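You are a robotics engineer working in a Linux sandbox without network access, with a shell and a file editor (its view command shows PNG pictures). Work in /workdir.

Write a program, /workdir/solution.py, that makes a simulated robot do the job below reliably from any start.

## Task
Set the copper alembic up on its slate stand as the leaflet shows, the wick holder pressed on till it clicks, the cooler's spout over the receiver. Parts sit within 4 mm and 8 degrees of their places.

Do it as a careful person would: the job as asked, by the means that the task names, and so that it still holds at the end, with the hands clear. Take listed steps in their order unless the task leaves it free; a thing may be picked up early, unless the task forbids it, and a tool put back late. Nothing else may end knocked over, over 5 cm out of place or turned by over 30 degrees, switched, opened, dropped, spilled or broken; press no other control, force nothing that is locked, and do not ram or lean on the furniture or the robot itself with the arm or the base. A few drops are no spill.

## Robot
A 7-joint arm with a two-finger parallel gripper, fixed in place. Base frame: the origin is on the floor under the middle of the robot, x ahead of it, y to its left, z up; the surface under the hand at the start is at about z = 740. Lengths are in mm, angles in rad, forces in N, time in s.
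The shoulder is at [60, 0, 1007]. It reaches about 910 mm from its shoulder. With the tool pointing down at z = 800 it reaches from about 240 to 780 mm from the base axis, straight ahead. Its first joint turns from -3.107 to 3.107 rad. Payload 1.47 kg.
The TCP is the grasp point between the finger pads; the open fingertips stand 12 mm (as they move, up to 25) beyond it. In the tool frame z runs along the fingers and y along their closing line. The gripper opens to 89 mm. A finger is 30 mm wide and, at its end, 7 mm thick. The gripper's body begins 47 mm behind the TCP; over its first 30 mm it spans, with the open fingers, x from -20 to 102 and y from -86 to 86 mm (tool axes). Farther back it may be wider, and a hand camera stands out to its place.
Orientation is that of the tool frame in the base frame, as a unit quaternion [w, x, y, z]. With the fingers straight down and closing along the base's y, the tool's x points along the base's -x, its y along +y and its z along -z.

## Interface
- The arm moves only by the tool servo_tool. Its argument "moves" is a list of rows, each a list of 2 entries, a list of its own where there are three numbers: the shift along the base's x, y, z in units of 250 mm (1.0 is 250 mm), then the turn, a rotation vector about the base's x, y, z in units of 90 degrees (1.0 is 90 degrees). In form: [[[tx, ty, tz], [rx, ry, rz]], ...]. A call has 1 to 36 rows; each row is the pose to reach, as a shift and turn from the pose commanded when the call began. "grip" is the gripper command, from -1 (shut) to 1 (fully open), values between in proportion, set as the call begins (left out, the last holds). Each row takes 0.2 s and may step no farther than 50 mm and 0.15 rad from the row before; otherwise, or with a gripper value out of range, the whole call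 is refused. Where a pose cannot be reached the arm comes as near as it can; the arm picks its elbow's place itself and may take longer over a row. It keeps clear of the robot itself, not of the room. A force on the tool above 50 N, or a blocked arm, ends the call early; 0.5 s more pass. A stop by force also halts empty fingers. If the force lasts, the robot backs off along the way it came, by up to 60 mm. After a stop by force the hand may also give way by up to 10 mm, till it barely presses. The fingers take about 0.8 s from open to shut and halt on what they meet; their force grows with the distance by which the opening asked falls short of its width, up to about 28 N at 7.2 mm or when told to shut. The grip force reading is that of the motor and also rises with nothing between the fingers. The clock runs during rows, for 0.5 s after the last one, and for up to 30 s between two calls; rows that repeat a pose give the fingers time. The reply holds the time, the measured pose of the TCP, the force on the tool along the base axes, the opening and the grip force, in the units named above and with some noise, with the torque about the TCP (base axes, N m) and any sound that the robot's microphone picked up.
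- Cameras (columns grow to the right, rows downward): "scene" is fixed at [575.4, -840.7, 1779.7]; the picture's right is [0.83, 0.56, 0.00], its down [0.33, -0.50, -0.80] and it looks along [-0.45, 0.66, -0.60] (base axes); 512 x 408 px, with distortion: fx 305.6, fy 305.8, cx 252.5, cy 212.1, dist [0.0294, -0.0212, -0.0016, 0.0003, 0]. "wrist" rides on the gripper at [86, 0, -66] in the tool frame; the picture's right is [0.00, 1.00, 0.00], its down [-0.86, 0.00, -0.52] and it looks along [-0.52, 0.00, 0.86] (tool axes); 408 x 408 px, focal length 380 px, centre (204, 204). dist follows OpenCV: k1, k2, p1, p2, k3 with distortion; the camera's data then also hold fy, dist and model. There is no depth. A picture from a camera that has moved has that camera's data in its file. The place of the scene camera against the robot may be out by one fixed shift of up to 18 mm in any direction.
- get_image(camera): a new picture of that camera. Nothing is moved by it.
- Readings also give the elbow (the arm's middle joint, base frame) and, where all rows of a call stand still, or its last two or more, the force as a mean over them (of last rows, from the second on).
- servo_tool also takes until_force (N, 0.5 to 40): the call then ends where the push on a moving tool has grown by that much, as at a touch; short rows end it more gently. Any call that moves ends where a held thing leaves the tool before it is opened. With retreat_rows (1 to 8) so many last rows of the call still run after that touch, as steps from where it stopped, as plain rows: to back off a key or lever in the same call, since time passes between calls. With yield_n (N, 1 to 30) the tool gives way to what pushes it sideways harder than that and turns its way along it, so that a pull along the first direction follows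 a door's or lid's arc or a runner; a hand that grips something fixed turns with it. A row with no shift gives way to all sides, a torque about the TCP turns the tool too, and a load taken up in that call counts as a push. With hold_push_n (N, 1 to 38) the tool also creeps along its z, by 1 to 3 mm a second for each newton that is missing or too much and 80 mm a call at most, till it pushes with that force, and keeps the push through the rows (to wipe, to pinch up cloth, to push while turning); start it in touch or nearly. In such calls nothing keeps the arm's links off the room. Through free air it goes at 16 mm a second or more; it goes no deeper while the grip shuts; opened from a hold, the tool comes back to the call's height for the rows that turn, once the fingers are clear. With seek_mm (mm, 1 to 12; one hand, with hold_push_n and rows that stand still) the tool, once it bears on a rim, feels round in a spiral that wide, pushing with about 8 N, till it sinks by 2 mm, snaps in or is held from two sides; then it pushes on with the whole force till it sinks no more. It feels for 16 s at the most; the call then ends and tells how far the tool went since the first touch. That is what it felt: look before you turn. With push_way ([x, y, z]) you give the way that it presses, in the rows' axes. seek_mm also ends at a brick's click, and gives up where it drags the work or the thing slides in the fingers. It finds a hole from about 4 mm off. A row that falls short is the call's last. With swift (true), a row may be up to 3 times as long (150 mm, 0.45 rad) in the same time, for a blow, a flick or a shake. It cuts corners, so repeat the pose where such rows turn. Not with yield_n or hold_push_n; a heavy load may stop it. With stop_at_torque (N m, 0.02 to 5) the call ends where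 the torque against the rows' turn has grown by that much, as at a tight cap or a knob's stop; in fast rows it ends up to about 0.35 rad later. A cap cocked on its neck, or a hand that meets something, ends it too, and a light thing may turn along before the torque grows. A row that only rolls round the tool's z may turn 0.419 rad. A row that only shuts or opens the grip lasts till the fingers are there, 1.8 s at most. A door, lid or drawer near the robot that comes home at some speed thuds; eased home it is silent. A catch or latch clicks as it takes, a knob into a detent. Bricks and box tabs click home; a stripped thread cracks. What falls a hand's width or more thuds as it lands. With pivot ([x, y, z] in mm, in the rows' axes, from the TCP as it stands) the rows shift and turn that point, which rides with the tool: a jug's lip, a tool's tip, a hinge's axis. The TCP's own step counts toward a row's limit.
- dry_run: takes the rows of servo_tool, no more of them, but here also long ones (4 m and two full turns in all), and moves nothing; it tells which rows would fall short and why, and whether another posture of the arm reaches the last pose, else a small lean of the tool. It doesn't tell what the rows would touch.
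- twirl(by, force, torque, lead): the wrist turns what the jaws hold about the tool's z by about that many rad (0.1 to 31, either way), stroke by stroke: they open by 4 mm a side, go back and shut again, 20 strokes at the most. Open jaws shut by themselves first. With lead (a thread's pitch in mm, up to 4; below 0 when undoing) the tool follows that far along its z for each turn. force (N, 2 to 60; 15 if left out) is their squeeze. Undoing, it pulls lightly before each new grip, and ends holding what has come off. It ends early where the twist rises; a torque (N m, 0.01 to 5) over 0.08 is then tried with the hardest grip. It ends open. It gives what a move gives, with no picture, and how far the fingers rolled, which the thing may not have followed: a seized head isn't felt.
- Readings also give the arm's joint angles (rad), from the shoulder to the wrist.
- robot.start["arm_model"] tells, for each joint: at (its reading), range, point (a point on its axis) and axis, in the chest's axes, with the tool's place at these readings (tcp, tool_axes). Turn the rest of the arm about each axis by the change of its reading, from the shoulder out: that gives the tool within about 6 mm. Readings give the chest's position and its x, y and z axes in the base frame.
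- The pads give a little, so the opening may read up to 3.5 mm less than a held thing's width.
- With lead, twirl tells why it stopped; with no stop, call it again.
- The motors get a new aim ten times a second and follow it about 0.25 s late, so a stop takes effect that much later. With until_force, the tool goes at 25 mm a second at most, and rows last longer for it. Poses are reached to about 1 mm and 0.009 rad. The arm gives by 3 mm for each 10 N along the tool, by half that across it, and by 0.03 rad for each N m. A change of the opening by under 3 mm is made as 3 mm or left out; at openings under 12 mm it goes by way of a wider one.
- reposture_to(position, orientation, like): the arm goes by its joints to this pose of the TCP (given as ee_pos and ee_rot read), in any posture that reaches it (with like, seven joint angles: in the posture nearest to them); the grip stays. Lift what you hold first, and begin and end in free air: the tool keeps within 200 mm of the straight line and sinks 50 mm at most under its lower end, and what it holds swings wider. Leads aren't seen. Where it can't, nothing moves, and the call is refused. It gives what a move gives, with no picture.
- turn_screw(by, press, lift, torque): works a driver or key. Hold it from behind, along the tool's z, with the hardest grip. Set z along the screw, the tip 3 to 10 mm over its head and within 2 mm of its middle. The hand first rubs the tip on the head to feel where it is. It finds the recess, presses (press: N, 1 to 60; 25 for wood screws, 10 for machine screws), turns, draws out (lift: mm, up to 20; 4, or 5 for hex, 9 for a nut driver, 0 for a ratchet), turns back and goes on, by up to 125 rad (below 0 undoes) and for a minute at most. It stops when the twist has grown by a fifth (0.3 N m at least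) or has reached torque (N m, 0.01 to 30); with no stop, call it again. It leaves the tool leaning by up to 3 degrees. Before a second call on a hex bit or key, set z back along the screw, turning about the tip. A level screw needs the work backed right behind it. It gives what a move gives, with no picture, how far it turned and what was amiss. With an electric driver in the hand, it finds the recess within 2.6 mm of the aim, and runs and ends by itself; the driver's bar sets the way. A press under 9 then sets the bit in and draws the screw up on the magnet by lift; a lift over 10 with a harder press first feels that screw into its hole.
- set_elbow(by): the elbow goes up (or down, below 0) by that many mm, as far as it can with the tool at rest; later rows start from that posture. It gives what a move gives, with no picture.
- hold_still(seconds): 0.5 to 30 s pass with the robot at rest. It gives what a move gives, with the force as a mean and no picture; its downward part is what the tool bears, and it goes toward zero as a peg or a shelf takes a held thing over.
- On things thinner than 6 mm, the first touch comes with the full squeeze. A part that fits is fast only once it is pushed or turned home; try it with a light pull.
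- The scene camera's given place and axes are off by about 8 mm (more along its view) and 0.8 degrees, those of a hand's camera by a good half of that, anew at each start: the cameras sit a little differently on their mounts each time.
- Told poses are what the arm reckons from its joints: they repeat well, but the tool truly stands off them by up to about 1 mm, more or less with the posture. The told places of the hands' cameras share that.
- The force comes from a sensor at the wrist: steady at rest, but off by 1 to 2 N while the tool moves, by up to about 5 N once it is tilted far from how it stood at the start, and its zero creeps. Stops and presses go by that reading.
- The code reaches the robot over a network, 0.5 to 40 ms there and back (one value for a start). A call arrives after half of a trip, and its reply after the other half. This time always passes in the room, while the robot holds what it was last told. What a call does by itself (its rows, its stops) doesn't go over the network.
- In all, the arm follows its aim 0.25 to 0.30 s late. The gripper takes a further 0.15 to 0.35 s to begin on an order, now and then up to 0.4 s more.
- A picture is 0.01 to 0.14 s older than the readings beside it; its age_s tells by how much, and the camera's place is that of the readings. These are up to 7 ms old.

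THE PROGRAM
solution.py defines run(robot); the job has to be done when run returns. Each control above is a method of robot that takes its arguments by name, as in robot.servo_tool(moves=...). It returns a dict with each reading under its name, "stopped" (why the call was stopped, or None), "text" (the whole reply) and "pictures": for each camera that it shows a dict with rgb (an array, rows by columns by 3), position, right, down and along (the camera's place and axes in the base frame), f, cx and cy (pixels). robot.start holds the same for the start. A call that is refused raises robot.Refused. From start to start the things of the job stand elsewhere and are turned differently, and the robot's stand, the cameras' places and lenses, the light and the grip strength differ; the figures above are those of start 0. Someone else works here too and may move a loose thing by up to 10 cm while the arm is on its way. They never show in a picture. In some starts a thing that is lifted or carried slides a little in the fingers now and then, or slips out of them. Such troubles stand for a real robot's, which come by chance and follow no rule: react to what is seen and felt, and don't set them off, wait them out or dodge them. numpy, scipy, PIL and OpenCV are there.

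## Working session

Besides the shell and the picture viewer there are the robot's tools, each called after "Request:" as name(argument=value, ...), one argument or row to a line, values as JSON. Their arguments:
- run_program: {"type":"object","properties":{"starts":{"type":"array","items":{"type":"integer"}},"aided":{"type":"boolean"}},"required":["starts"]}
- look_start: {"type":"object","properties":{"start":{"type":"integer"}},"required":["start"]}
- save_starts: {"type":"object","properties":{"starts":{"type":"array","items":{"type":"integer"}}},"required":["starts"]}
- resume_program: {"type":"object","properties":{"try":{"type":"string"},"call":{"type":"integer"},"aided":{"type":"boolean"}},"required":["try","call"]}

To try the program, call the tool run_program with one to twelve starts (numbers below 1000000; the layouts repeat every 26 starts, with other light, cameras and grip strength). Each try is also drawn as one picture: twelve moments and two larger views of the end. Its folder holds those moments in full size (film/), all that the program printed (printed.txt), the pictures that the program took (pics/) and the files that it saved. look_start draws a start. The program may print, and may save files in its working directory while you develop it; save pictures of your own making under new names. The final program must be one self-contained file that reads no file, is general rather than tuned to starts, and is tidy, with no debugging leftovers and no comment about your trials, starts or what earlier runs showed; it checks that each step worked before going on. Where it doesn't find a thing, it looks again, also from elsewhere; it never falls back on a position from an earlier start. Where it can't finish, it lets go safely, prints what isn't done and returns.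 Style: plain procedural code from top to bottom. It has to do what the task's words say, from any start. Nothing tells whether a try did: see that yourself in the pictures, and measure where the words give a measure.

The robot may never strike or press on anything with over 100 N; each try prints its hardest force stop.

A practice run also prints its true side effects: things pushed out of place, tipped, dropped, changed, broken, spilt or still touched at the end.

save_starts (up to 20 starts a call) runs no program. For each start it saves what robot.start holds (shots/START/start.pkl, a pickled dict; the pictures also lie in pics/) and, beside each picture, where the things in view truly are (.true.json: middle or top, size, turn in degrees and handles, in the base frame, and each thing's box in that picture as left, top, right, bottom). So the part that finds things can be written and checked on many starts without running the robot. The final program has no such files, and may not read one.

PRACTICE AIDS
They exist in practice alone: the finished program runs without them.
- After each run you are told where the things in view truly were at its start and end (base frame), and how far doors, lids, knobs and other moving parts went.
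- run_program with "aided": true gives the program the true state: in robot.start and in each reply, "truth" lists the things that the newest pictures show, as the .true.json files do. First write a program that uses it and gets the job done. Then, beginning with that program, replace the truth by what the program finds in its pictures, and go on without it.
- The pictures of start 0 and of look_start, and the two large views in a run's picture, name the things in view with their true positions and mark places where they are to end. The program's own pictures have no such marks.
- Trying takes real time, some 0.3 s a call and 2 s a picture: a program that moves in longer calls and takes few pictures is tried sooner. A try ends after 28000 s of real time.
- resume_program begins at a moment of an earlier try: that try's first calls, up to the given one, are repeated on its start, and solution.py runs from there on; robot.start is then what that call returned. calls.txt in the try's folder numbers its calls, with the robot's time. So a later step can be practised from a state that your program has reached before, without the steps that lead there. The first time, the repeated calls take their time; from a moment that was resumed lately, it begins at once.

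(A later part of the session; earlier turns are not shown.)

```bash
cd /workdir && cat src/30_see.py src/35_find.py
```

```text
# ---------------------------------------------------------------- pictures

def told_pose(picture):
    axes = np.c_[picture["right"], picture["down"], picture["along"]]
    return pose(picture["position"], Rotation.from_matrix(axes).as_rotvec())


def make_view(picture):
    """A wrist picture with its colour gradients and the pose that the tool had."""
    rgb = picture["rgb"].astype(np.float32) / 255
    tool = told_pose(picture) @ np.linalg.inv(job.mount)
    tool[:3, 3] = job.tool[:3, 3]
    mix = np.array([[0.33, 0.33, 0.33], [2.0, -2.0, 0], [0.75, 0.75, -1.5]], np.float32)
    channels = cv2.GaussianBlur(rgb @ mix.T, (0, 0), 0.7)
    level = cv2.GaussianBlur(channels[..., 0], (0, 0), 4)[..., None] + 0.08
    view = SimpleNamespace(rgb=rgb, f=picture["f"], middle=np.array([picture["cx"], picture["cy"]]) - 0.5,
                           across=cv2.Scharr(channels, -1, 1, 0) / (32 * level),
                           downward=cv2.Scharr(channels, -1, 0, 1) / (32 * level),
                           tool=tool, opening=job.opening)
    view.open = open_pixels(view)
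    return view


def camera_of(view):
    return view.tool @ job.mount @ job.mount_error


def project(view, points):
    """Pixel places and depths of points."""
    camera = camera_of(view)
    local = (points - camera[:3, 3]) @ camera[:3, :3]
    depth = np.maximum(local[..., 2], 1)
    return view.middle + view.f * local[..., :2] / depth[..., None], depth


def sample(image, pixels):
    flat = pixels.reshape(-1, 2).astype(np.float32)
    padded = np.resize(flat, (len(flat) // 512 + 1, 512, 2)) if len(flat) else np.zeros((1, 1, 2), np.float32)
    values = cv2.remap(image, padded, None, cv2.INTER_LINEAR)
    return values.reshape((-1,) + image.shape[2:])[:len(flat)].reshape(pixels.shape[:-1] + image.shape[2:])


def open_pixels(view):
    """1 where the picture shows the room, 0 on the fingers and along its border."""
    mask = np.zeros(view.rgb.shape[:2], np.uint8)
    mask[3:-3, 3:-3] = 1
    tip, half = fingertip(view.opening), view.opening / 2
    for side in (-1, 1):
        for thick, ahead, behind in ((8, 1, 14), (15, -11, 60)):
            corners = np.stack(combinations([-17, 17], side * np.array([half - 1.2, half + thick]),
                                            [tip + ahead, tip - behind]), 1)
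            pixels = project(view, carry(view.tool, corners))[0]
            cv2.fillConvexPoly(mask, cv2.convexHull(np.rint(pixels).astype(np.int32)), 0)
    return mask


def edge_strength(across, downward, nx, ny):
    """From 0 to 1, how clearly the colour gradients show an edge with the normal (nx, ny)."""
    crossing, lengthwise = across * nx + downward * ny, across * ny - downward * nx
    crossing, lengthwise = (np.sqrt(np.einsum("...c,...c->...", g, g)) for g in (crossing, lengthwise))
    strength = np.maximum(crossing - 0.7 * lengthwise, 0)
    return strength / (strength + 0.06)


def edge_evidence(thing, T, view, others, reach, most=260):
    """For the model's edge points in a view: the edge strength along each point's normal, in half
    pixels up to reach either way, and how many pixels a shift of each point moves its edge."""
    camera = camera_of(view)
    eye = camera[:3, 3]
    points, planes = visible_edges(thing, carry(np.linalg.inv(T), eye))
    every = np.linspace(0, len(points) - 1, min(most, len(points))).astype(int)
    points, planes = carry(T, points[every]), planes[every] @ T[:3, :3].T
    pixels, depth = project(view, points)
    keep = sample(view.open, pixels) > 0
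    for other, at in others:
        back = np.linalg.inv(at)
        keep[keep] = ~is_hidden(other, carry(back, points[keep] + 0.7 * planes[keep]), carry(back, eye))
    points, planes, pixels, depth = points[keep], planes[keep], pixels[keep], depth[keep]
    flat = planes @ camera[:3, :2]
    normals = unit(flat)
    probes = pixels[:, None] + np.arange(-2 * reach, 2 * reach + 1)[:, None] / 2 * normals[:, None]
    nx, ny = (normals[:, None, k, None].astype(np.float32) for k in (0, 1))
    strength = edge_strength(sample(view.across, probes), sample(view.downward, probes), nx, ny)
    gain = planes * (view.f / depth / np.linalg.norm(flat, axis=1))[:, None]
    return SimpleNamespace(points=points, gain=gain, strength=strength, pixels=pixels, normals=normals)


def rigid_gain(evidence, pivot):
    """Pixels by which each edge moves for a small shift and turn about the pivot."""
    return np.c_[evidence.gain, np.cross(evidence.points - pivot, evidence.gain)]


def nearest_peaks(strength, spread):
    """Offset in pixels and strength of the likeliest edge along each normal."""
    middle = strength.shape[1] // 2
    before, here, after = strength[:, :-2], strength[:, 1:-1], strength[:, 2:]
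    offsets = (np.arange(1, 2 * middle) - middle) / 2
    merit = here * ((here >= before) & (here > after)) * np.exp(-0.5 * (offsets / spread) ** 2)
    rows, best = np.arange(len(here)), merit.argmax(1)
    a, b, c = before[rows, best], here[rows, best], after[rows, best]
    return offsets[best] + np.clip((c - a) / (2 * np.maximum(2 * b - a - c, 1e-6)), -0.5, 0.5) / 2, merit[rows, best]


def best_guess(strength, gain, spread, start):
    """The step, within about spread of start, that lays the edges on the strongest gradients."""
    random = np.random.default_rng(0)
    middle = strength.shape[1] // 2
    rows = np.arange(len(strength))[:, None] * strength.shape[1]
    mean, covariance = start, np.diag(spread ** 2)
    for blur in (4.0, 3.0, 2.0, 1.5, 1.0, 0.7):
        soft = cv2.GaussianBlur(strength, (0, 0), sigmaX=blur, sigmaY=0.01)
        soft -= soft.mean(1, keepdims=True)
        soft[:, [0, -1]] = 0
        steps = random.multivariate_normal(mean, covariance, 300, method="eigh")
        steps[0] = mean
        columns = np.clip(2 * gain @ steps.T + middle + 0.5, 0, 2 * middle).astype(int)
        merit = soft.ravel()[rows + columns].mean(0) - 0.002 * (((steps - start) / spread) ** 2).sum(1)
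        elite = steps[np.argsort(-merit)[:25]]
        mean, covariance = elite[:8].mean(0), 1.2 * np.cov(elite.T) + np.diag((0.04 * spread) ** 2)
    return mean


def least_squares(strength, gain, spread, start, width):
    """The step that best lays the edges on their nearest peaks, held loosely to start."""
    offsets, merit = nearest_peaks(strength, width)
    step = np.zeros(len(spread))
    for _ in range(4):
        weights = merit / (1 + ((offsets - gain @ step) / (0.45 * width)) ** 2) ** 2 * 0.5
        step = np.linalg.solve(gain.T @ (gain * weights[:, None]) + np.diag(spread ** -2.0),
                               gain.T @ (weights * offsets) + start / spread ** 2)
    return step


def edge_support(strength):
    """How much stronger the gradient is on the model's edges than beside them."""
    middle = strength.shape[1] // 2
    if len(strength) < 15:
        return 0.0
    return float((strength[:, middle - 1:middle + 2].max(1) - 0.6 * strength.mean(1)).mean())


def fit(thing, T, views, spread, others=(), axes=None, about=None, rounds=(10, 6, -2, -1.5, -1.2)):
    """Fits a model's pose to the edges in the views. The pose may change by about spread (three
    shifts, three turns, along the given axes and about the given point of the model). A round is a search
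    so many pixels wide or, when negative, a fine adjustment. Returns the pose and its edge support."""
    about = thing.middle if about is None else about
    start, spread = T, np.maximum(np.array(spread, float), 1e-5)
    basis = np.kron(np.eye(2), np.eye(3) if axes is None else axes)
    for k, width in enumerate(rounds):
        pivot = carry(T, about)
        evidence = [edge_evidence(thing, T, view, others, max(width, 4), 140 if width > 0 else 320) for view in views]
        strength = np.concatenate([e.strength for e in evidence])
        if len(strength) < 15:
            return T, 0.0
        gain = np.concatenate([rigid_gain(e, pivot) for e in evidence]) @ basis
        if width > 0:
            step = best_guess(strength, gain, spread * (1 if k == 0 else 0.5), np.zeros(6))
        else:
            home = np.r_[carry(start, about) - pivot, turn_between(T, start)] @ basis
            step = least_squares(strength, gain, spread, home, -width)
        T = nudged(T, basis @ step, pivot)
    return T, edge_support(np.concatenate([edge_evidence(thing, T, view, others, 4).strength for view in views]))


def calibrate(sightings, rounds):
    """Fits the camera's seat on the hand together with the poses of things that stood still, each given as
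    (model, pose, views, spread). Returns their poses."""
    poses = [T for _, T, _, _ in sightings]
    spread = np.maximum(np.concatenate([[4, 4, 9, 0.008, 0.008, 0.008]] + [s[3] for s in sightings]), 1e-4)
    for k, width in enumerate(rounds):
        strength, gain, home = [], [], np.zeros(len(spread))
        for n, (thing, start, views, _) in enumerate(sightings):
            pivot, own = carry(poses[n], thing.middle), slice(6 * n + 6, 6 * n + 12)
            home[own] = np.r_[carry(start, thing.middle) - pivot, turn_between(poses[n], start)]
            for view in views:
                evidence = edge_evidence(thing, poses[n], view, (), max(width, 4), 150 if width > 0 else 500)
                camera = camera_of(view)
                rows = np.zeros((len(evidence.points), len(spread)))
                rows[:, :6] = -rigid_gain(evidence, camera[:3, 3]) @ np.kron(np.eye(2), camera[:3, :3])
                rows[:, own] = rigid_gain(evidence, pivot)
                strength.append(evidence.strength)
                gain.append(rows)
        strength, gain = np.concatenate(strength), np.concatenate(gain)
        if width > 0:
            step = best_guess(strength, gain, spread * 0.7 ** k, 0 * home)
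        else:
            home[:6] = -np.r_[job.mount_error[:3, 3], turn_between(np.eye(4), job.mount_error)]
            step = least_squares(strength, gain, spread, home, -width)
        job.mount_error = job.mount_error @ pose(step[:3], step[3:6])
        poses = [nudged(T, step[6 * n + 6:6 * n + 12], carry(T, sightings[n][0].middle)) for n, T in enumerate(poses)]
    return poses
# ---------------------------------------------------------------- finding things

def others_than(*names):
    """The things, as (model, pose), whose places are known."""
    return [(THINGS[name], T) for name, T in job.poses.items() if name not in names]


def hiders(name):
    """The known things that may stand between the camera and the named one."""
    return others_than(name, "board", "leaflet")


def soft_step(value, width):
    return np.clip(value / width, -1, 1)


def colour_maps(view):
    """For each of COLOURS, from -1 to 1, how much each pixel looks like it; the slate counts as grey."""
    rgb = cv2.GaussianBlur(view.rgb, (0, 0), 0.6)
    level = np.log(rgb / job.slate_colour + 0.12)
    red, yellow, light = level[..., 0] - level[..., 1], level[..., 1] - level[..., 2], level.mean(2)
    coppery = red - 0.45 * yellow
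    busy = cv2.GaussianBlur(np.sqrt((view.across ** 2 + view.downward ** 2).sum(2)), (0, 0), 2)
    busy = cv2.morphologyEx(busy - np.median(busy), cv2.MORPH_CLOSE, np.ones((13, 13), np.uint8))
    busy = cv2.morphologyEx(busy, cv2.MORPH_OPEN, np.ones((9, 9), np.uint8))
    glare = np.where(rgb[..., 1] > 0.92, 0, -1)
    maps = [np.maximum(glare, np.minimum(soft_step(coppery - 0.12, 0.06), soft_step(red - 0.27, 0.06))),
            np.maximum(glare, np.minimum(soft_step(0.2 - coppery, 0.06), soft_step(yellow - 0.5, 0.08))),
            soft_step(-yellow - 0.03, 0.17).clip(-0.4),
            soft_step(busy - 0.045, 0.03).clip(-0.5) / 2,
            np.minimum(soft_step(-0.4 - light, 0.15), soft_step(0.4 - red, 0.06)).clip(-0.4)]
    return (np.stack(maps, -1) * view.open[..., None]).astype(np.float16)


def edge_maps(view):
    """For eight directions of the edge normal: how much stronger such an edge is near each pixel than around it."""
    maps = []
    for turn in np.arange(8) * np.pi / 8:
        strength = edge_strength(view.across, view.downward, float(np.cos(turn)), float(np.sin(turn))) * view.open
        maps.append(cv2.GaussianBlur(strength, (0, 0), 1.3) - 0.7 * cv2.GaussianBlur(strength, (0, 0), 6))
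    return np.stack(maps, -1).astype(np.float16)


def fill_hull(mask, view, points):
    pixels, depth = project(view, points.reshape(-1, 3))
    if depth.min() > 20:
        cv2.fillConvexPoly(mask, cv2.convexHull(np.rint(pixels).astype(np.int32)), 1)


def blank_out(views, things):
    """Takes the pixels that the things explain out of the views' colour maps."""
    for view in views:
        covered, slate = np.zeros((2,) + view.open.shape, np.uint8)
        for thing, T in things:
            pixel, depth = project(view, carry(T, thing.middle))
            if np.abs(pixel - view.middle).max() > 260 + 1.5 * view.f * thing.size / depth or thing is BOARD:
                continue
            for shape in thing.pieces:
                if shape.kind == "slab":
                    corners = carry(T, np.stack(combinations(*zip(shape.low - 2, shape.high + 2)), 1))
                    fill_hull(slate if thing is STAND else covered, view, corners)
                    continue
                for row in range(0, len(shape.skin) - 1, 3):
                    fill_hull(covered, view, carry(T, shape.skin[row:row + 4]))
        view.colours[cv2.dilate(covered, np.ones((3, 3), np.uint8)) > 0] = 0
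        bluish = view.colours[..., COLOURS.index("bluish")]
        bluish[(slate > 0) & (bluish > 0) & (bluish < 0.95)] = 0


def looked_up(maps, view, points, channels):
    pixels = np.clip(project(view, points)[0] + 0.5, 0, len(maps) - 1).astype(int)
    return maps[pixels[..., 1], pixels[..., 0], channels].astype(np.float32)


def colour_match(thing, poses, views, every=1):
    """For each pose: the area over which the thing's colours are seen where it would show them, less the
    area where they are not, as a share of its usual area."""
    used = np.flatnonzero(thing.colours >= 0)[::every]
    colours = thing.colours[used]
    weights = thing.areas[used] * np.where(colours == thing.colour, 1, 2)
    dots = carry(poses, thing.dots[used])
    area, looks = np.zeros((2, len(poses)))
    for view in views:
        toward = unit(camera_of(view)[:3, 3] - carry(poses, thing.middle))
        facing = np.maximum(np.einsum("hi,hij->hj", toward, poses[:, :3, :3]) @ thing.normals[used].T, 0) * weights
        values = looked_up(view.colours, view, dots, colours)
        area += (facing * values).sum(1)
        looks += 0.3 + 0.7 * (values != 0).mean(1)
    return 4 * area / (looks * weights.sum())


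@functools.cache
def outline_table(name):
    """A round part's edge points and their normals, as seen from 31 angles off its axis."""
    thing = model(*(shape for shape in PARTS[name].pieces if shape.kind == "turned"))
    table = []
    for angle in np.linspace(0.02, np.pi - 0.02, 31):
        edges = np.hstack(visible_edges(thing, thing.middle + 330 * np.array([np.sin(angle), 0, np.cos(angle)])))
        table.append(edges[np.linspace(0, len(edges) - 1, 70).astype(int)])
    return np.array(table)


def edge_match(name, poses, views):
    """For each pose: how well a round part's edges lie on edges of the views."""
    total = np.zeros(len(poses))
    for view in views:
        camera = camera_of(view)
        toward = np.einsum("hi,hij->hj", unit(camera[:3, 3] - carry(poses, PARTS[name].middle)), poses[:, :3, :3])
        edges = outline_table(name)[np.rint(np.arccos(toward[:, 2]) * 30 / np.pi).astype(int)]
        facing = poses @ pose(turn=np.arctan2(toward[:, 1], toward[:, 0])[:, None] * UP)
        normals = edges[..., 3:] @ (np.swapaxes(facing[:, :3, :3], 1, 2) @ camera[:3, :2])
        ways = np.rint(np.arctan2(normals[..., 1], normals[..., 0]) * 8 / np.pi).astype(int) % 8
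        total += looked_up(view.edges, view, carry(facing, edges[..., :3]), ways).mean(1)
    return total / len(views)


def outline_contrast(thing, poses, views, margin):
    """For each pose: how much paler the pictures are just inside the top outline of a slab than just outside."""
    shape = thing.pieces[0]
    top = np.flatnonzero((shape.crease[:, 2] == shape.high[2]) & (shape.crease[:, 1] < 150))
    top = top[::len(top) // 28]
    outward = margin * unit(shape.crease_normal[top] * [1, 1, 0])
    inner, outer = carry(poses, shape.crease[top] - outward), carry(poses, shape.crease[top] + outward)
    total, count = np.zeros((2, len(poses)))
    for view in views:
        light = np.log(cv2.GaussianBlur(view.rgb, (0, 0), 1) + 0.03) @ np.array([1, -1, 1], np.float32)
        light = cv2.morphologyEx(light, cv2.MORPH_CLOSE, np.ones((5, 5), np.uint8))
        light[view.open == 0] = np.nan
        step = looked_up(light[..., None], view, inner, 0) - looked_up(light[..., None], view, outer, 0)
        total += np.nansum(step.clip(-0.25, 0.25), 1) / 0.25
        count += np.isfinite(step).sum(1)
    return total / (count + 6 * np.sqrt(len(views)))


def find_slab(thing, poses, views, shade):
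    """Of the poses and their neighbours, the one where a slab stands out most, darker (shade -1) or
    lighter (1) than what is round it; and how clearly it does, up to 1."""
    for margin in (14, 8, 4):
        contrast = shade * np.concatenate([outline_contrast(thing, some, views, margin)
                                           for some in np.array_split(poses, 1 + len(poses) // 5000)])
        best = poses[contrast.argmax()]
        x, y, turn = combinations(*[np.linspace(-margin, margin, 9)] * 3)
        poses = pose(best[:3, 3] + np.c_[x, y, 0 * x], turn[:, None] / thing.size * UP) @ shifted(best, -best[:3, 3])
    return best, contrast.max()


def ground_under(points):
    """Height of the table, board or slate under the points."""
    height = np.full(points.shape[:-1], job.table)
    for name in ("board", "stand"):
        local, shape = carry(np.linalg.inv(job.poses[name]), points)[..., :2], THINGS[name].pieces[0]
        height[((local > shape.low[:2]) & (local < shape.high[:2])).all(-1)] = job.poses[name][2, 3] + shape.high[2]
    return height


def resting_poses(thing, guesses):
    """Poses on the ground from rows of: x and y of the middle, lift, and two components of the lean."""
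    poses = pose(guesses[:, :3] * [1, 1, 0], np.c_[guesses[:, 3:], 0 * guesses[:, 0]]) @ pose(-thing.middle)
    dots = carry(poses, thing.dots[:260:3])
    return shifted(poses, ((ground_under(dots) - dots[..., 2]).max(1) + guesses[:, 2])[:, None] * UP)


def views_of(point, views, margin, most):
    """The nearest views that show the point well inside their open pixels, slanted ones first."""
    ranked = []
    for view in views:
        pixels, depth = project(view, point + margin * np.r_[np.eye(3), -np.eye(3)])
        share = sample(view.open, pixels).mean()
        steep = angle_between(camera_of(view)[:3, 3] - point, UP) < 0.3
        if share > 0.6 and depth.min() > 30:
            ranked.append((depth.mean() / share ** 2 * (1 + 0.4 * steep), len(ranked), view))
    return [view for _, _, view in sorted(ranked)[:most]]


def colour_spots(colour, views, centre, reach):
    """Places on the table, within reach of the centre, where the views agree on a patch of the colour."""
    x, y = np.meshgrid(np.arange(-540, 541, 5.0), np.arange(-225, 341, 5.0))
    ground = carry(job.poses["board"], np.c_[x.ravel(), y.ravel(), 0 * x.ravel()])
    ground[:, 2] = ground_under(ground)
    votes, seen = np.zeros((2, 2, len(ground)))
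    for view in views:
        maps = view.colours.astype(np.float32)
        found = cv2.medianBlur(maps[..., COLOURS.index(colour)].clip(0), 3)
        found = cv2.dilate(found, np.ones((11, 11), np.uint8)) if colour == "bluish" else found
        found = np.sqrt(cv2.GaussianBlur(found, (0, 0), 6))
        clear = cv2.GaussianBlur(np.abs(maps).max(2), (0, 0), 6)
        for k, height in enumerate((12, 28)):
            pixels = project(view, ground + height * UP)[0]
            votes[k] += sample(found, pixels)
            seen[k] += sample(clear, pixels)
    share = (votes / (seen + 1)).max(0).reshape(x.shape)
    share = cv2.GaussianBlur(share, (0, 0), 2) - cv2.GaussianBlur(share, (0, 0), 12)
    peaks = np.flatnonzero((share == ndimage.maximum_filter(share, 9)) & (share > 0.04))
    peaks = peaks[np.linalg.norm((ground[peaks] - centre)[:, :2], axis=1) < reach]
    peaks = peaks[distance_to(ground[peaks] + 20 * UP, others_than()) > 3]
    return ground[peaks[np.argsort(-share.ravel()[peaks])][:8]]


def likely_poses(name, spot, views):
    """Up to four differently turned resting poses near the spot that match the views best."""
    thing = PARTS[name]
    leans = [(0, 0)] + [(lean, heading) for lean, count in ((26, 7), (58, 10), (90, 14), (118, 10))
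                        for heading in np.arange(count) * 360 / count]
    leans = leaning(*np.radians(leans).T)[:, :2]
    i, x, y = combinations(np.arange(len(leans)), *[np.linspace(-1, 1, 5) * min(0.6 * thing.size, 20)] * 2)
    guesses = np.c_[spot[0] + x, spot[1] + y, 0 * x, leans[i]].reshape(len(leans), -1, 5)
    match = colour_match(thing, resting_poses(thing, guesses.reshape(-1, 5)), views, 3).reshape(len(leans), -1)
    if match.max() < 0.06:
        return []
    guesses, match = guesses[np.arange(len(leans)), match.argmax(1)], match.max(1)
    guesses, random = guesses[np.r_[0, 0, 1 + np.argsort(-match[1:])]], np.random.default_rng(0)
    for scale, kept in ((1.2, 30), (1.0, 24), (0.7, 14), (0.5, 10), (0.35, 8), (0.2, 8)):
        guesses = guesses[:kept]
        tries = guesses[:, None] + random.normal(size=(kept, 36, 5)) * [4.5, 4.5, 1, 0.15, 0.15] * scale
        tries[:, 0], tries[:2, :, 3:] = guesses, 0
        poses = resting_poses(thing, tries.reshape(-1, 5))
        match = edge_match(name, poses, views) + 0.2 * colour_match(thing, poses, views, 3).clip(max=0.9)
        match = match.reshape(kept, -1) - 0.001 * tries[..., 2] ** 2 - (np.hypot(tries[..., 3], tries[..., 4]) > 2.4)
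        order = np.r_[0, 1, 2 + np.argsort(-match[2:].max(1))]
        guesses, match = tries[order, match.argmax(1)[order]], match.max(1)[order]
    match[:2] *= 1.2
    chosen = []
    for T in resting_poses(thing, guesses[np.argsort(-match)][:(match > 0.7 * match.max()).sum()]):
        if all(angle_between(T[:3, 2], other[:3, 2]) > 0.15 for other in chosen):
            chosen.append(T)
    return chosen[:4]


def judge(name, T, views, spread, **options):
    """Fits a part's pose from T; returns it with its merit, which is about 1 where the part truly is."""
    thing = THINGS[name]
    T, support = fit(thing, T, views, spread, hiders(name), **options)
    return T, 2 * support + 0.25 * min(colour_match(thing, T[None], views)[0], 0.9)


def with_spout_found(T, views):
    """The cooler's pose turned about its axis to where the pictures show the spout."""
    poses = T @ spins(120)
    return poses[colour_match(SPOUT, poses, views).argmax()]


def has_room(name, T):
    """Whether a part can be at the pose without reaching into a known thing."""
    return (distance_to(carry(T, PARTS[name].dots), others_than(name)) < -4).mean() < 0.04


def offer(name, T, views):
    """(merit, name, pose) for a loose part near the pose T; one that stands upright is the likelier."""
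    upright = tilt_of(T) < 0.5
    lean = 0 if upright else 0.08
    spread = [2.5, 2.5, 2, lean, lean, 0.1 * (name == "cooler")]
    T, merit = judge(name, T, views, spread, axes=T[:3, :3], rounds=(7, -2, -1.5, -1.2))
    return merit + 0.05 * upright, name, T


def offers_at(spot, names, views):
    """(merit, name, pose) for those of the parts that may be at the spot."""
    views = views_of(spot + 20 * UP, views, 28, 4)
    offers = []
    for name in names if len(views) > 1 else ():
        for T in likely_poses(name, spot, views):
            offers.append(offer(name, with_spout_found(T, views) if name == "cooler" else T, views))
    return offers


def paint(views):
    """Works out the views' colour and edge maps, less what the known things explain."""
    for view in views:
        view.colours, view.edges = colour_maps(view), edge_maps(view)
    blank_out(views, others_than())


def find_parts(names, views, centre, reach):
    """Searches the views for the named parts around a centre pose and notes the poses of those it finds."""
    for name in names:
        job.poses.pop(name, None)
    paint(views)
    tried, offers = [], []
    for enough in (0.85, 0.75, LIKELY):
        for colour, group in LOOKALIKES[:4 if enough > 0.8 else 5]:
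            wanted = [name for name in group if name in names and name not in job.poses]
            for spot in colour_spots(colour, views, centre, reach) if wanted else ():
                new = [n for n in wanted if all(m != n or np.linalg.norm(spot - old) > 8 for m, old in tried)]
                tried += [(name, spot) for name in new]
                offers += offers_at(spot, new, views)
            for merit, name, T in sorted(offers, key=lambda offer: -offer[0]):
                if merit >= enough and name not in job.poses and has_room(name, T):
                    job.poses[name] = T
                    blank_out(views, [(PARTS[name], T)])
```

```bash
cd /workdir && cat src/40_arm.py src/45_move.py
```

```text
# ---------------------------------------------------------------- arm and hand geometry

def arm_frames(q):
    """Tool pose, joint axes and joint points for each row of joint angles."""
    arm = job.arm
    R = np.tile(job.chest[:3, :3], (len(q), 1, 1))
    t = np.tile(job.chest[:3, 3], (len(q), 1))
    axes, points = np.zeros((2, len(q), 7, 3))
    for j in range(7):
        K = np.cross(np.eye(3), arm.axis[j])
        angle = (q[:, j] - arm.at[j])[:, None, None]
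        axes[:, j], points[:, j] = R @ arm.axis[j], R @ arm.point[j] + t
        R = R @ (np.eye(3) + np.sin(angle) * K + (1 - np.cos(angle)) * (K @ K))
        t = points[:, j] - R @ arm.point[j]
    T = np.tile(np.eye(4), (len(q), 1, 1))
    T[:, :3, :3], T[:, :3, 3] = R @ arm.tool_axes.T, R @ arm.tcp + t
    return T, axes, points


def solve_arm(tools, near=None):
    """Joint angles for tool poses, elbow up or close to near, and whether each pose is reached."""
    goal, along = tools[:, :3, 3], tools[:, :3, 2]
    low, high = job.arm.range.T + [[0.1], [-0.1]]
    low[3] = STRAIGHT_ELBOW
    if near is None:
        wrist = goal - 200 * along - job.shoulder
        q = np.tile([0, 0.1, 0, 1.9, 0, 1.1, 0], (len(tools), 1))
        q[:, 0] = np.arctan2(wrist[:, 1], wrist[:, 0])
    else:
        q = np.broadcast_to(near, (len(tools), 7)).copy()
    rounds = 24 if near is None else 10
    for k in range(rounds):
        T, axes, points = arm_frames(q)
        z = T[:, :3, 2]
        error = np.c_[(goal - T[:, :3, 3]) / 300, np.cross(z, along)]
        swing = axes - (axes * z[:, None]).sum(2, keepdims=True) * z[:, None]
        J = np.concatenate([np.cross(axes, T[:, None, :3, 3] - points) / 300, swing], 2)
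        Jt = J.transpose(0, 2, 1)
        pull = -q * [0, 0, 0.4, 0, 0.1, 0, 0] * (near is None and k < rounds - 6)
        rest = error[..., None] - Jt @ pull[..., None]
        step = pull + (J @ np.linalg.solve(Jt @ J + 1e-3 * np.eye(6), rest))[..., 0]
        step *= np.minimum(1, 0.4 / (np.abs(step).max(1, keepdims=True) + 1e-9))
        q[:, :6] = np.clip(q + step, low, high)[:, :6]
    T = arm_frames(q)[0]
    x = tools[:, :3, 0]
    q[:, 6] += np.arctan2((x * T[:, :3, 1]).sum(1), (x * T[:, :3, 0]).sum(1))
    miss = np.linalg.norm(goal - T[:, :3, 3], axis=1) + 200 * angle_between(T[:, :3, 2], along)
    reached = (miss < 1.5) & (np.abs(q[:, 6]) < high[6] - 0.1)
    q[:, 6] = np.clip(q[:, 6], low[6], high[6])
    return q, reached


def fingertip(opening):
    """How far the fingertips stand beyond the TCP; the fingers swing on 55 mm links."""
    return np.sqrt(55.0 ** 2 - (opening / 2 - 8.9) ** 2) - 30


def hand_balls(opening):
    """Balls (x, y, z, radius) in the tool frame that fill the fingers, and the rest of the hand."""
    tip, half = fingertip(opening), opening / 2
    fingers = [(x, half + 3.5, tip - back, 3.5) for x in (-12, -6, 0, 6, 12) for back in (3.5, 9, 16, 24, 32)]
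    fingers += [(x, half + out, tip, 0) for x in (-15, 0, 15) for out in (0, 7)]
    fingers += [(x, half, tip - back, 0) for x in (-15, 15) for back in (7, 14, 22)]
    fingers += [(x, half + 7, tip - back, 6.5) for x in (-9, 0, 9) for back in (17, 27, 37)]
    fingers += [(x, half + 9, tip - 50, 10) for x in (-6, 6)]
    fingers += [(0, half + 22, tip - 62, 10), (0, half + 33, tip - 75, 10), (0, half + 22, tip - 88, 10)]
    fingers += [(0, half / 2 + 12, tip / 2 - 52, 10)]
    fingers += [(x, -y, z, r) for x, y, z, r in fingers]
    body = [(x, y, -58, 11) for x in (-11, 11) for y in (-40, -20, 0, 20, 40)]
    body += [(0, y, z, r) for z, r, wide in ((-80, 28, 24), (-110, 34, 14)) for y in (-wide, wide)]
    body += [(0, 0, z, 43) for z in (-145, -180, -215, -248)]
    body += [(93, 0, -83, 24), (68, 0, -100, 12), (48, 0, -114, 12)]
    return np.array(fingers), np.array(body, float)


def distance_to(points, things, with_table=True):
    """Distance from each point to the table or the nearest thing; beyond 60 mm it may be told too small."""
    flat = points.reshape(-1, 3)
    nearest = flat[:, 2] - job.table if with_table else np.full(len(flat), 500.0)
    for thing, T in things:
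        local = (flat - T[:3, 3]) @ T[:3, :3]
        rough = np.sqrt(((local - thing.middle) ** 2).sum(1)) - thing.size
        near = np.flatnonzero(rough < nearest)
        far = rough[near] > 100
        nearest[near[far]] = rough[near[far]]
        near = near[~far]
        for shape in thing.pieces if len(near) else ():
            nearest[near] = np.minimum(nearest[near], gap_to(shape, local[near]))
    return nearest.reshape(points.shape[:-1])


def hand_room(tools, opening, obstacles, with_table=True, roughly=False):
    """Smallest gap between the hand and the obstacles; the hand's body keeps a margin of its own.
    Roughly, only the fingers' edges and the bulkiest balls count."""
    fingers, body = hand_balls(opening)
    balls = np.r_[fingers, body + [0, 0, 0, 4]]
    if roughly:
        balls = balls[((balls[:, 3] == 0) & (balls[:, 2] > fingertip(opening) - 1)) | (balls[:, 3] > 25)]
    return (distance_to(carry(tools, balls[:, :3]), obstacles, with_table) - balls[:, 3]).min(-1)


def load_room(tools, obstacles):
    """Smallest gap between the hand, with what it holds, and the obstacles."""
    room = hand_room(tools, job.opening, obstacles)
    if job.held:
        room = np.minimum(room, distance_to(carry(tools @ job.in_hand, PARTS[job.held].dots[::2]), obstacles).min(1))
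    return room


def arm_room(q, obstacles):
    """Smallest gap between the arm's links and the obstacles, less a margin for the elbow's freedom."""
    _, axes, points = arm_frames(q)
    wrist, elbow = points[:, 4], points[:, 3]
    bend = wrist - 190 * axes[:, 4]
    links = [wrist, (2 * wrist + bend) / 3, (wrist + 2 * bend) / 3, bend, (bend + elbow) / 2, elbow,
             (elbow + job.shoulder) / 2, wrist + 30 * axes[:, 5], wrist - 30 * axes[:, 5]]
    return distance_to(np.stack(links, 1), obstacles).min(1) - 65


def clear_of_robot(tools):
    """Whether the hand keeps away from the robot's own column."""
    points = carry(tools, [(0, 0, 0), (93, 0, -83), (0, 0, -120), (0, 0, -248)])
    return np.linalg.norm((points - job.shoulder)[..., :2], axis=2).min(1) > 165


# ---------------------------------------------------------------- moving

def take_readings(reply, aim=None):
    """Notes a reply's readings and the pose that the arm is now told to hold; raises Slipped if the part is gone."""
    w, x, y, z = reply["ee_rot"]
    job.tool = pose(reply["ee_pos"], Rotation.from_quat([x, y, z, w]).as_rotvec())
    job.aim = job.tool if aim is None or off_by(aim) > 12 else aim
    job.q = np.array(reply["joint angles"], float)
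    job.opening = reply["opening"]
    job.force = np.array(reply["wrist_force"], float)
    heard = reply["text"].partition("heard:")[2].partition("\n")[0]
    job.clicked |= "snap" in heard or "click" in heard
    if job.held and (job.opening < job.grip_width - 6 or "left the tool" in reply["text"]):
        name, job.held = job.held, None
        job.poses[name] = job.tool @ job.in_hand
        raise Slipped(f"the {name} slipped out of the fingers")
    return reply


def servo(poses, **options):
    """One call that leads the tool through the poses."""
    shifts = (poses[:, :3, 3] - job.aim[:3, 3]) / 250
    turns = turn_between(job.aim, poses) / (np.pi / 2)
    reply = job.robot.servo_tool(moves=[[s.tolist(), t.tolist()] for s, t in zip(shifts, turns)], **options)
    aim = poses[-1]
    if reply["stopped"]:
        corners = np.r_[job.aim[None], poses]
        line = np.concatenate([straight(a, b, 0.2) for a, b in zip(corners, corners[1:])])
        aim = line[np.linalg.norm(line[:, :3, 3] - reply["ee_pos"], axis=1).argmin()]
    return take_readings(reply, aim)


def straight(start, end, stride=40.0):
    """Poses along the straight way from start to end, one for each row."""
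    shift, turn = end[:3, 3] - start[:3, 3], turn_between(start, end)
    count = int(np.clip(np.ceil(max(np.linalg.norm(shift) / stride, np.linalg.norm(turn) / 0.12)), 1, 34))
    share = np.arange(1, count + 1)[:, None] / count
    return pose(start[:3, 3] + share * shift, share * turn) @ shifted(start, -start[:3, 3])


def glide(goal, stride=40.0, **options):
    return servo(straight(job.aim, goal, stride), **options)


def bear_down(force, **options):
    """Pushes straight down for a few seconds, with so much more force than the free hand reads."""
    push = float(np.clip(force + job.tare[2], 1, 38))
    reply = servo(np.stack([job.aim] * 11), hold_push_n=push, push_way=[0, 0, -1], **options)
    job.aim = shifted(job.tool, -GIVE * (job.force - job.tare))
    return reply


def ease_off():
    glide(shifted(job.aim, (job.tool[2, 3] - job.aim[2, 3]) * UP))


def off_by(goal):
    return np.linalg.norm(goal[:3, 3] - job.tool[:3, 3]) + 100 * np.linalg.norm(turn_between(job.tool, goal))


def set_opening(opening):
    return servo(job.aim[None], grip=float(np.clip(2 * opening / FULL_OPENING - 1, -1, 1)))


def joint_path(corners):
    """Joint angles along straight joint moves through the corners, a row's length apart."""
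    path = [corners[0][None]]
    for a, b in zip(corners, corners[1:]):
        T = arm_frames(np.linspace(a, b, 13))[0]
        shift = np.linalg.norm(np.diff(T[:, :3, 3], axis=0), axis=1).max()
        turn = np.linalg.norm(turn_between(T[:-1], T[1:]), axis=1).max()
        count = int(np.ceil(12 * max(shift / 36, turn / 0.125, 1e-3)))
        path.append(np.linspace(a, b, count + 1)[1:])
    return np.concatenate(path)


def path_is_free(path, obstacles):
    """Whether hand, load and arm keep their distance; near its ends a path may be as close as they are."""
    path = np.r_[path, (path[1:] + path[:-1]) / 2]
    tools = arm_frames(path)[0]
    room = np.minimum(load_room(tools, obstacles), arm_room(path, obstacles) + 20)
    needed = np.full(len(path), 25.0)
    for end in (0, len(path) // 2):
        away = np.linalg.norm(tools[:, :3, 3] - tools[end, :3, 3], axis=1)
        needed = np.minimum(needed, room[end] - 2 + 0.15 * away)
    return (room >= needed).all() and clear_of_robot(tools).sum() >= len(path) - 2


def route(goal_q):
    """Corners of the shortest free one of some joint paths that rise, cross over and come down; or None."""
    obstacles = others_than()
    ends = np.stack([job.q, goal_q])
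    tools = arm_frames(ends)[0]
    outward = unit((tools[:, :3, 3] - job.shoulder) * [1, 1, 0])
    routes = [list(ends)]
    for height in (0, 35, 70, 120, 180, 250, 330):
        rise = tools[:, 2, 3].max() + height - tools[:, 2, 3]
        above = solve_arm(shifted(tools, rise[:, None] * UP), ends)[0]
        routes.append([job.q, above[0], above[1], goal_q])
        for inward in (90, 200):
            drawn_in = solve_arm(shifted(tools, rise[:, None] * UP - inward * outward), above)[0]
            routes.append([job.q, above[0], drawn_in[0], drawn_in[1], above[1], goal_q])
            routes.append([job.q, drawn_in[0], drawn_in[1], goal_q])
    paths = [joint_path(corners) for corners in routes]
    places = [arm_frames(path)[0][:, :3, 3] for path in paths]
    lengths = [np.linalg.norm(np.diff(p, axis=0), axis=1).sum() + p[:, 2].max() for p in places]
    for i in np.argsort(lengths):
        if path_is_free(paths[i], obstacles):
            return routes[i]
    return None


def swing_to(goal, goal_q):
    """Moves by the joints to a pose, or along the same way by rows where that is refused."""
    x, y, z, w = Rotation.from_matrix(goal[:3, :3]).as_quat().tolist()
    try:
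        reply = job.robot.reposture_to(position=goal[:3, 3].tolist(), orientation=[w, x, y, z], like=goal_q.tolist())
        take_readings(reply, None if reply["stopped"] else goal)
    except job.robot.Refused:
        poses = arm_frames(joint_path([job.q, goal_q])[1:])[0]
        poses[-1] = goal
        for rows in np.array_split(poses, 1 + len(poses) // 16):
            reply = servo(np.r_[straight(job.aim, rows[0]), rows[1:]][:36])
            if reply["stopped"] or off_by(rows[-1]) > 8:
                return False
    return not reply["stopped"] and off_by(goal) < 8


def travel(goal, goal_q):
    """Goes to a tool pose through free air; tells whether it got there."""
    for _ in range(2):
        corners = route(goal_q)
        if corners is None:
            return False
        stops = [corners[0]]
        for corner in corners[1:]:
            change = np.abs(corner - stops[-1])
            if change.max() > 0.03:
                stops.extend(np.linspace(stops[-1], corner, 2 + int(change[:6].max() / 1.1))[1:])
        legs = [(arm_frames(q[None])[0][0], q) for q in stops[1:-1]] + [(goal, goal_q)]
        if all(swing_to(*leg) for leg in legs):
            return True
    return False
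```

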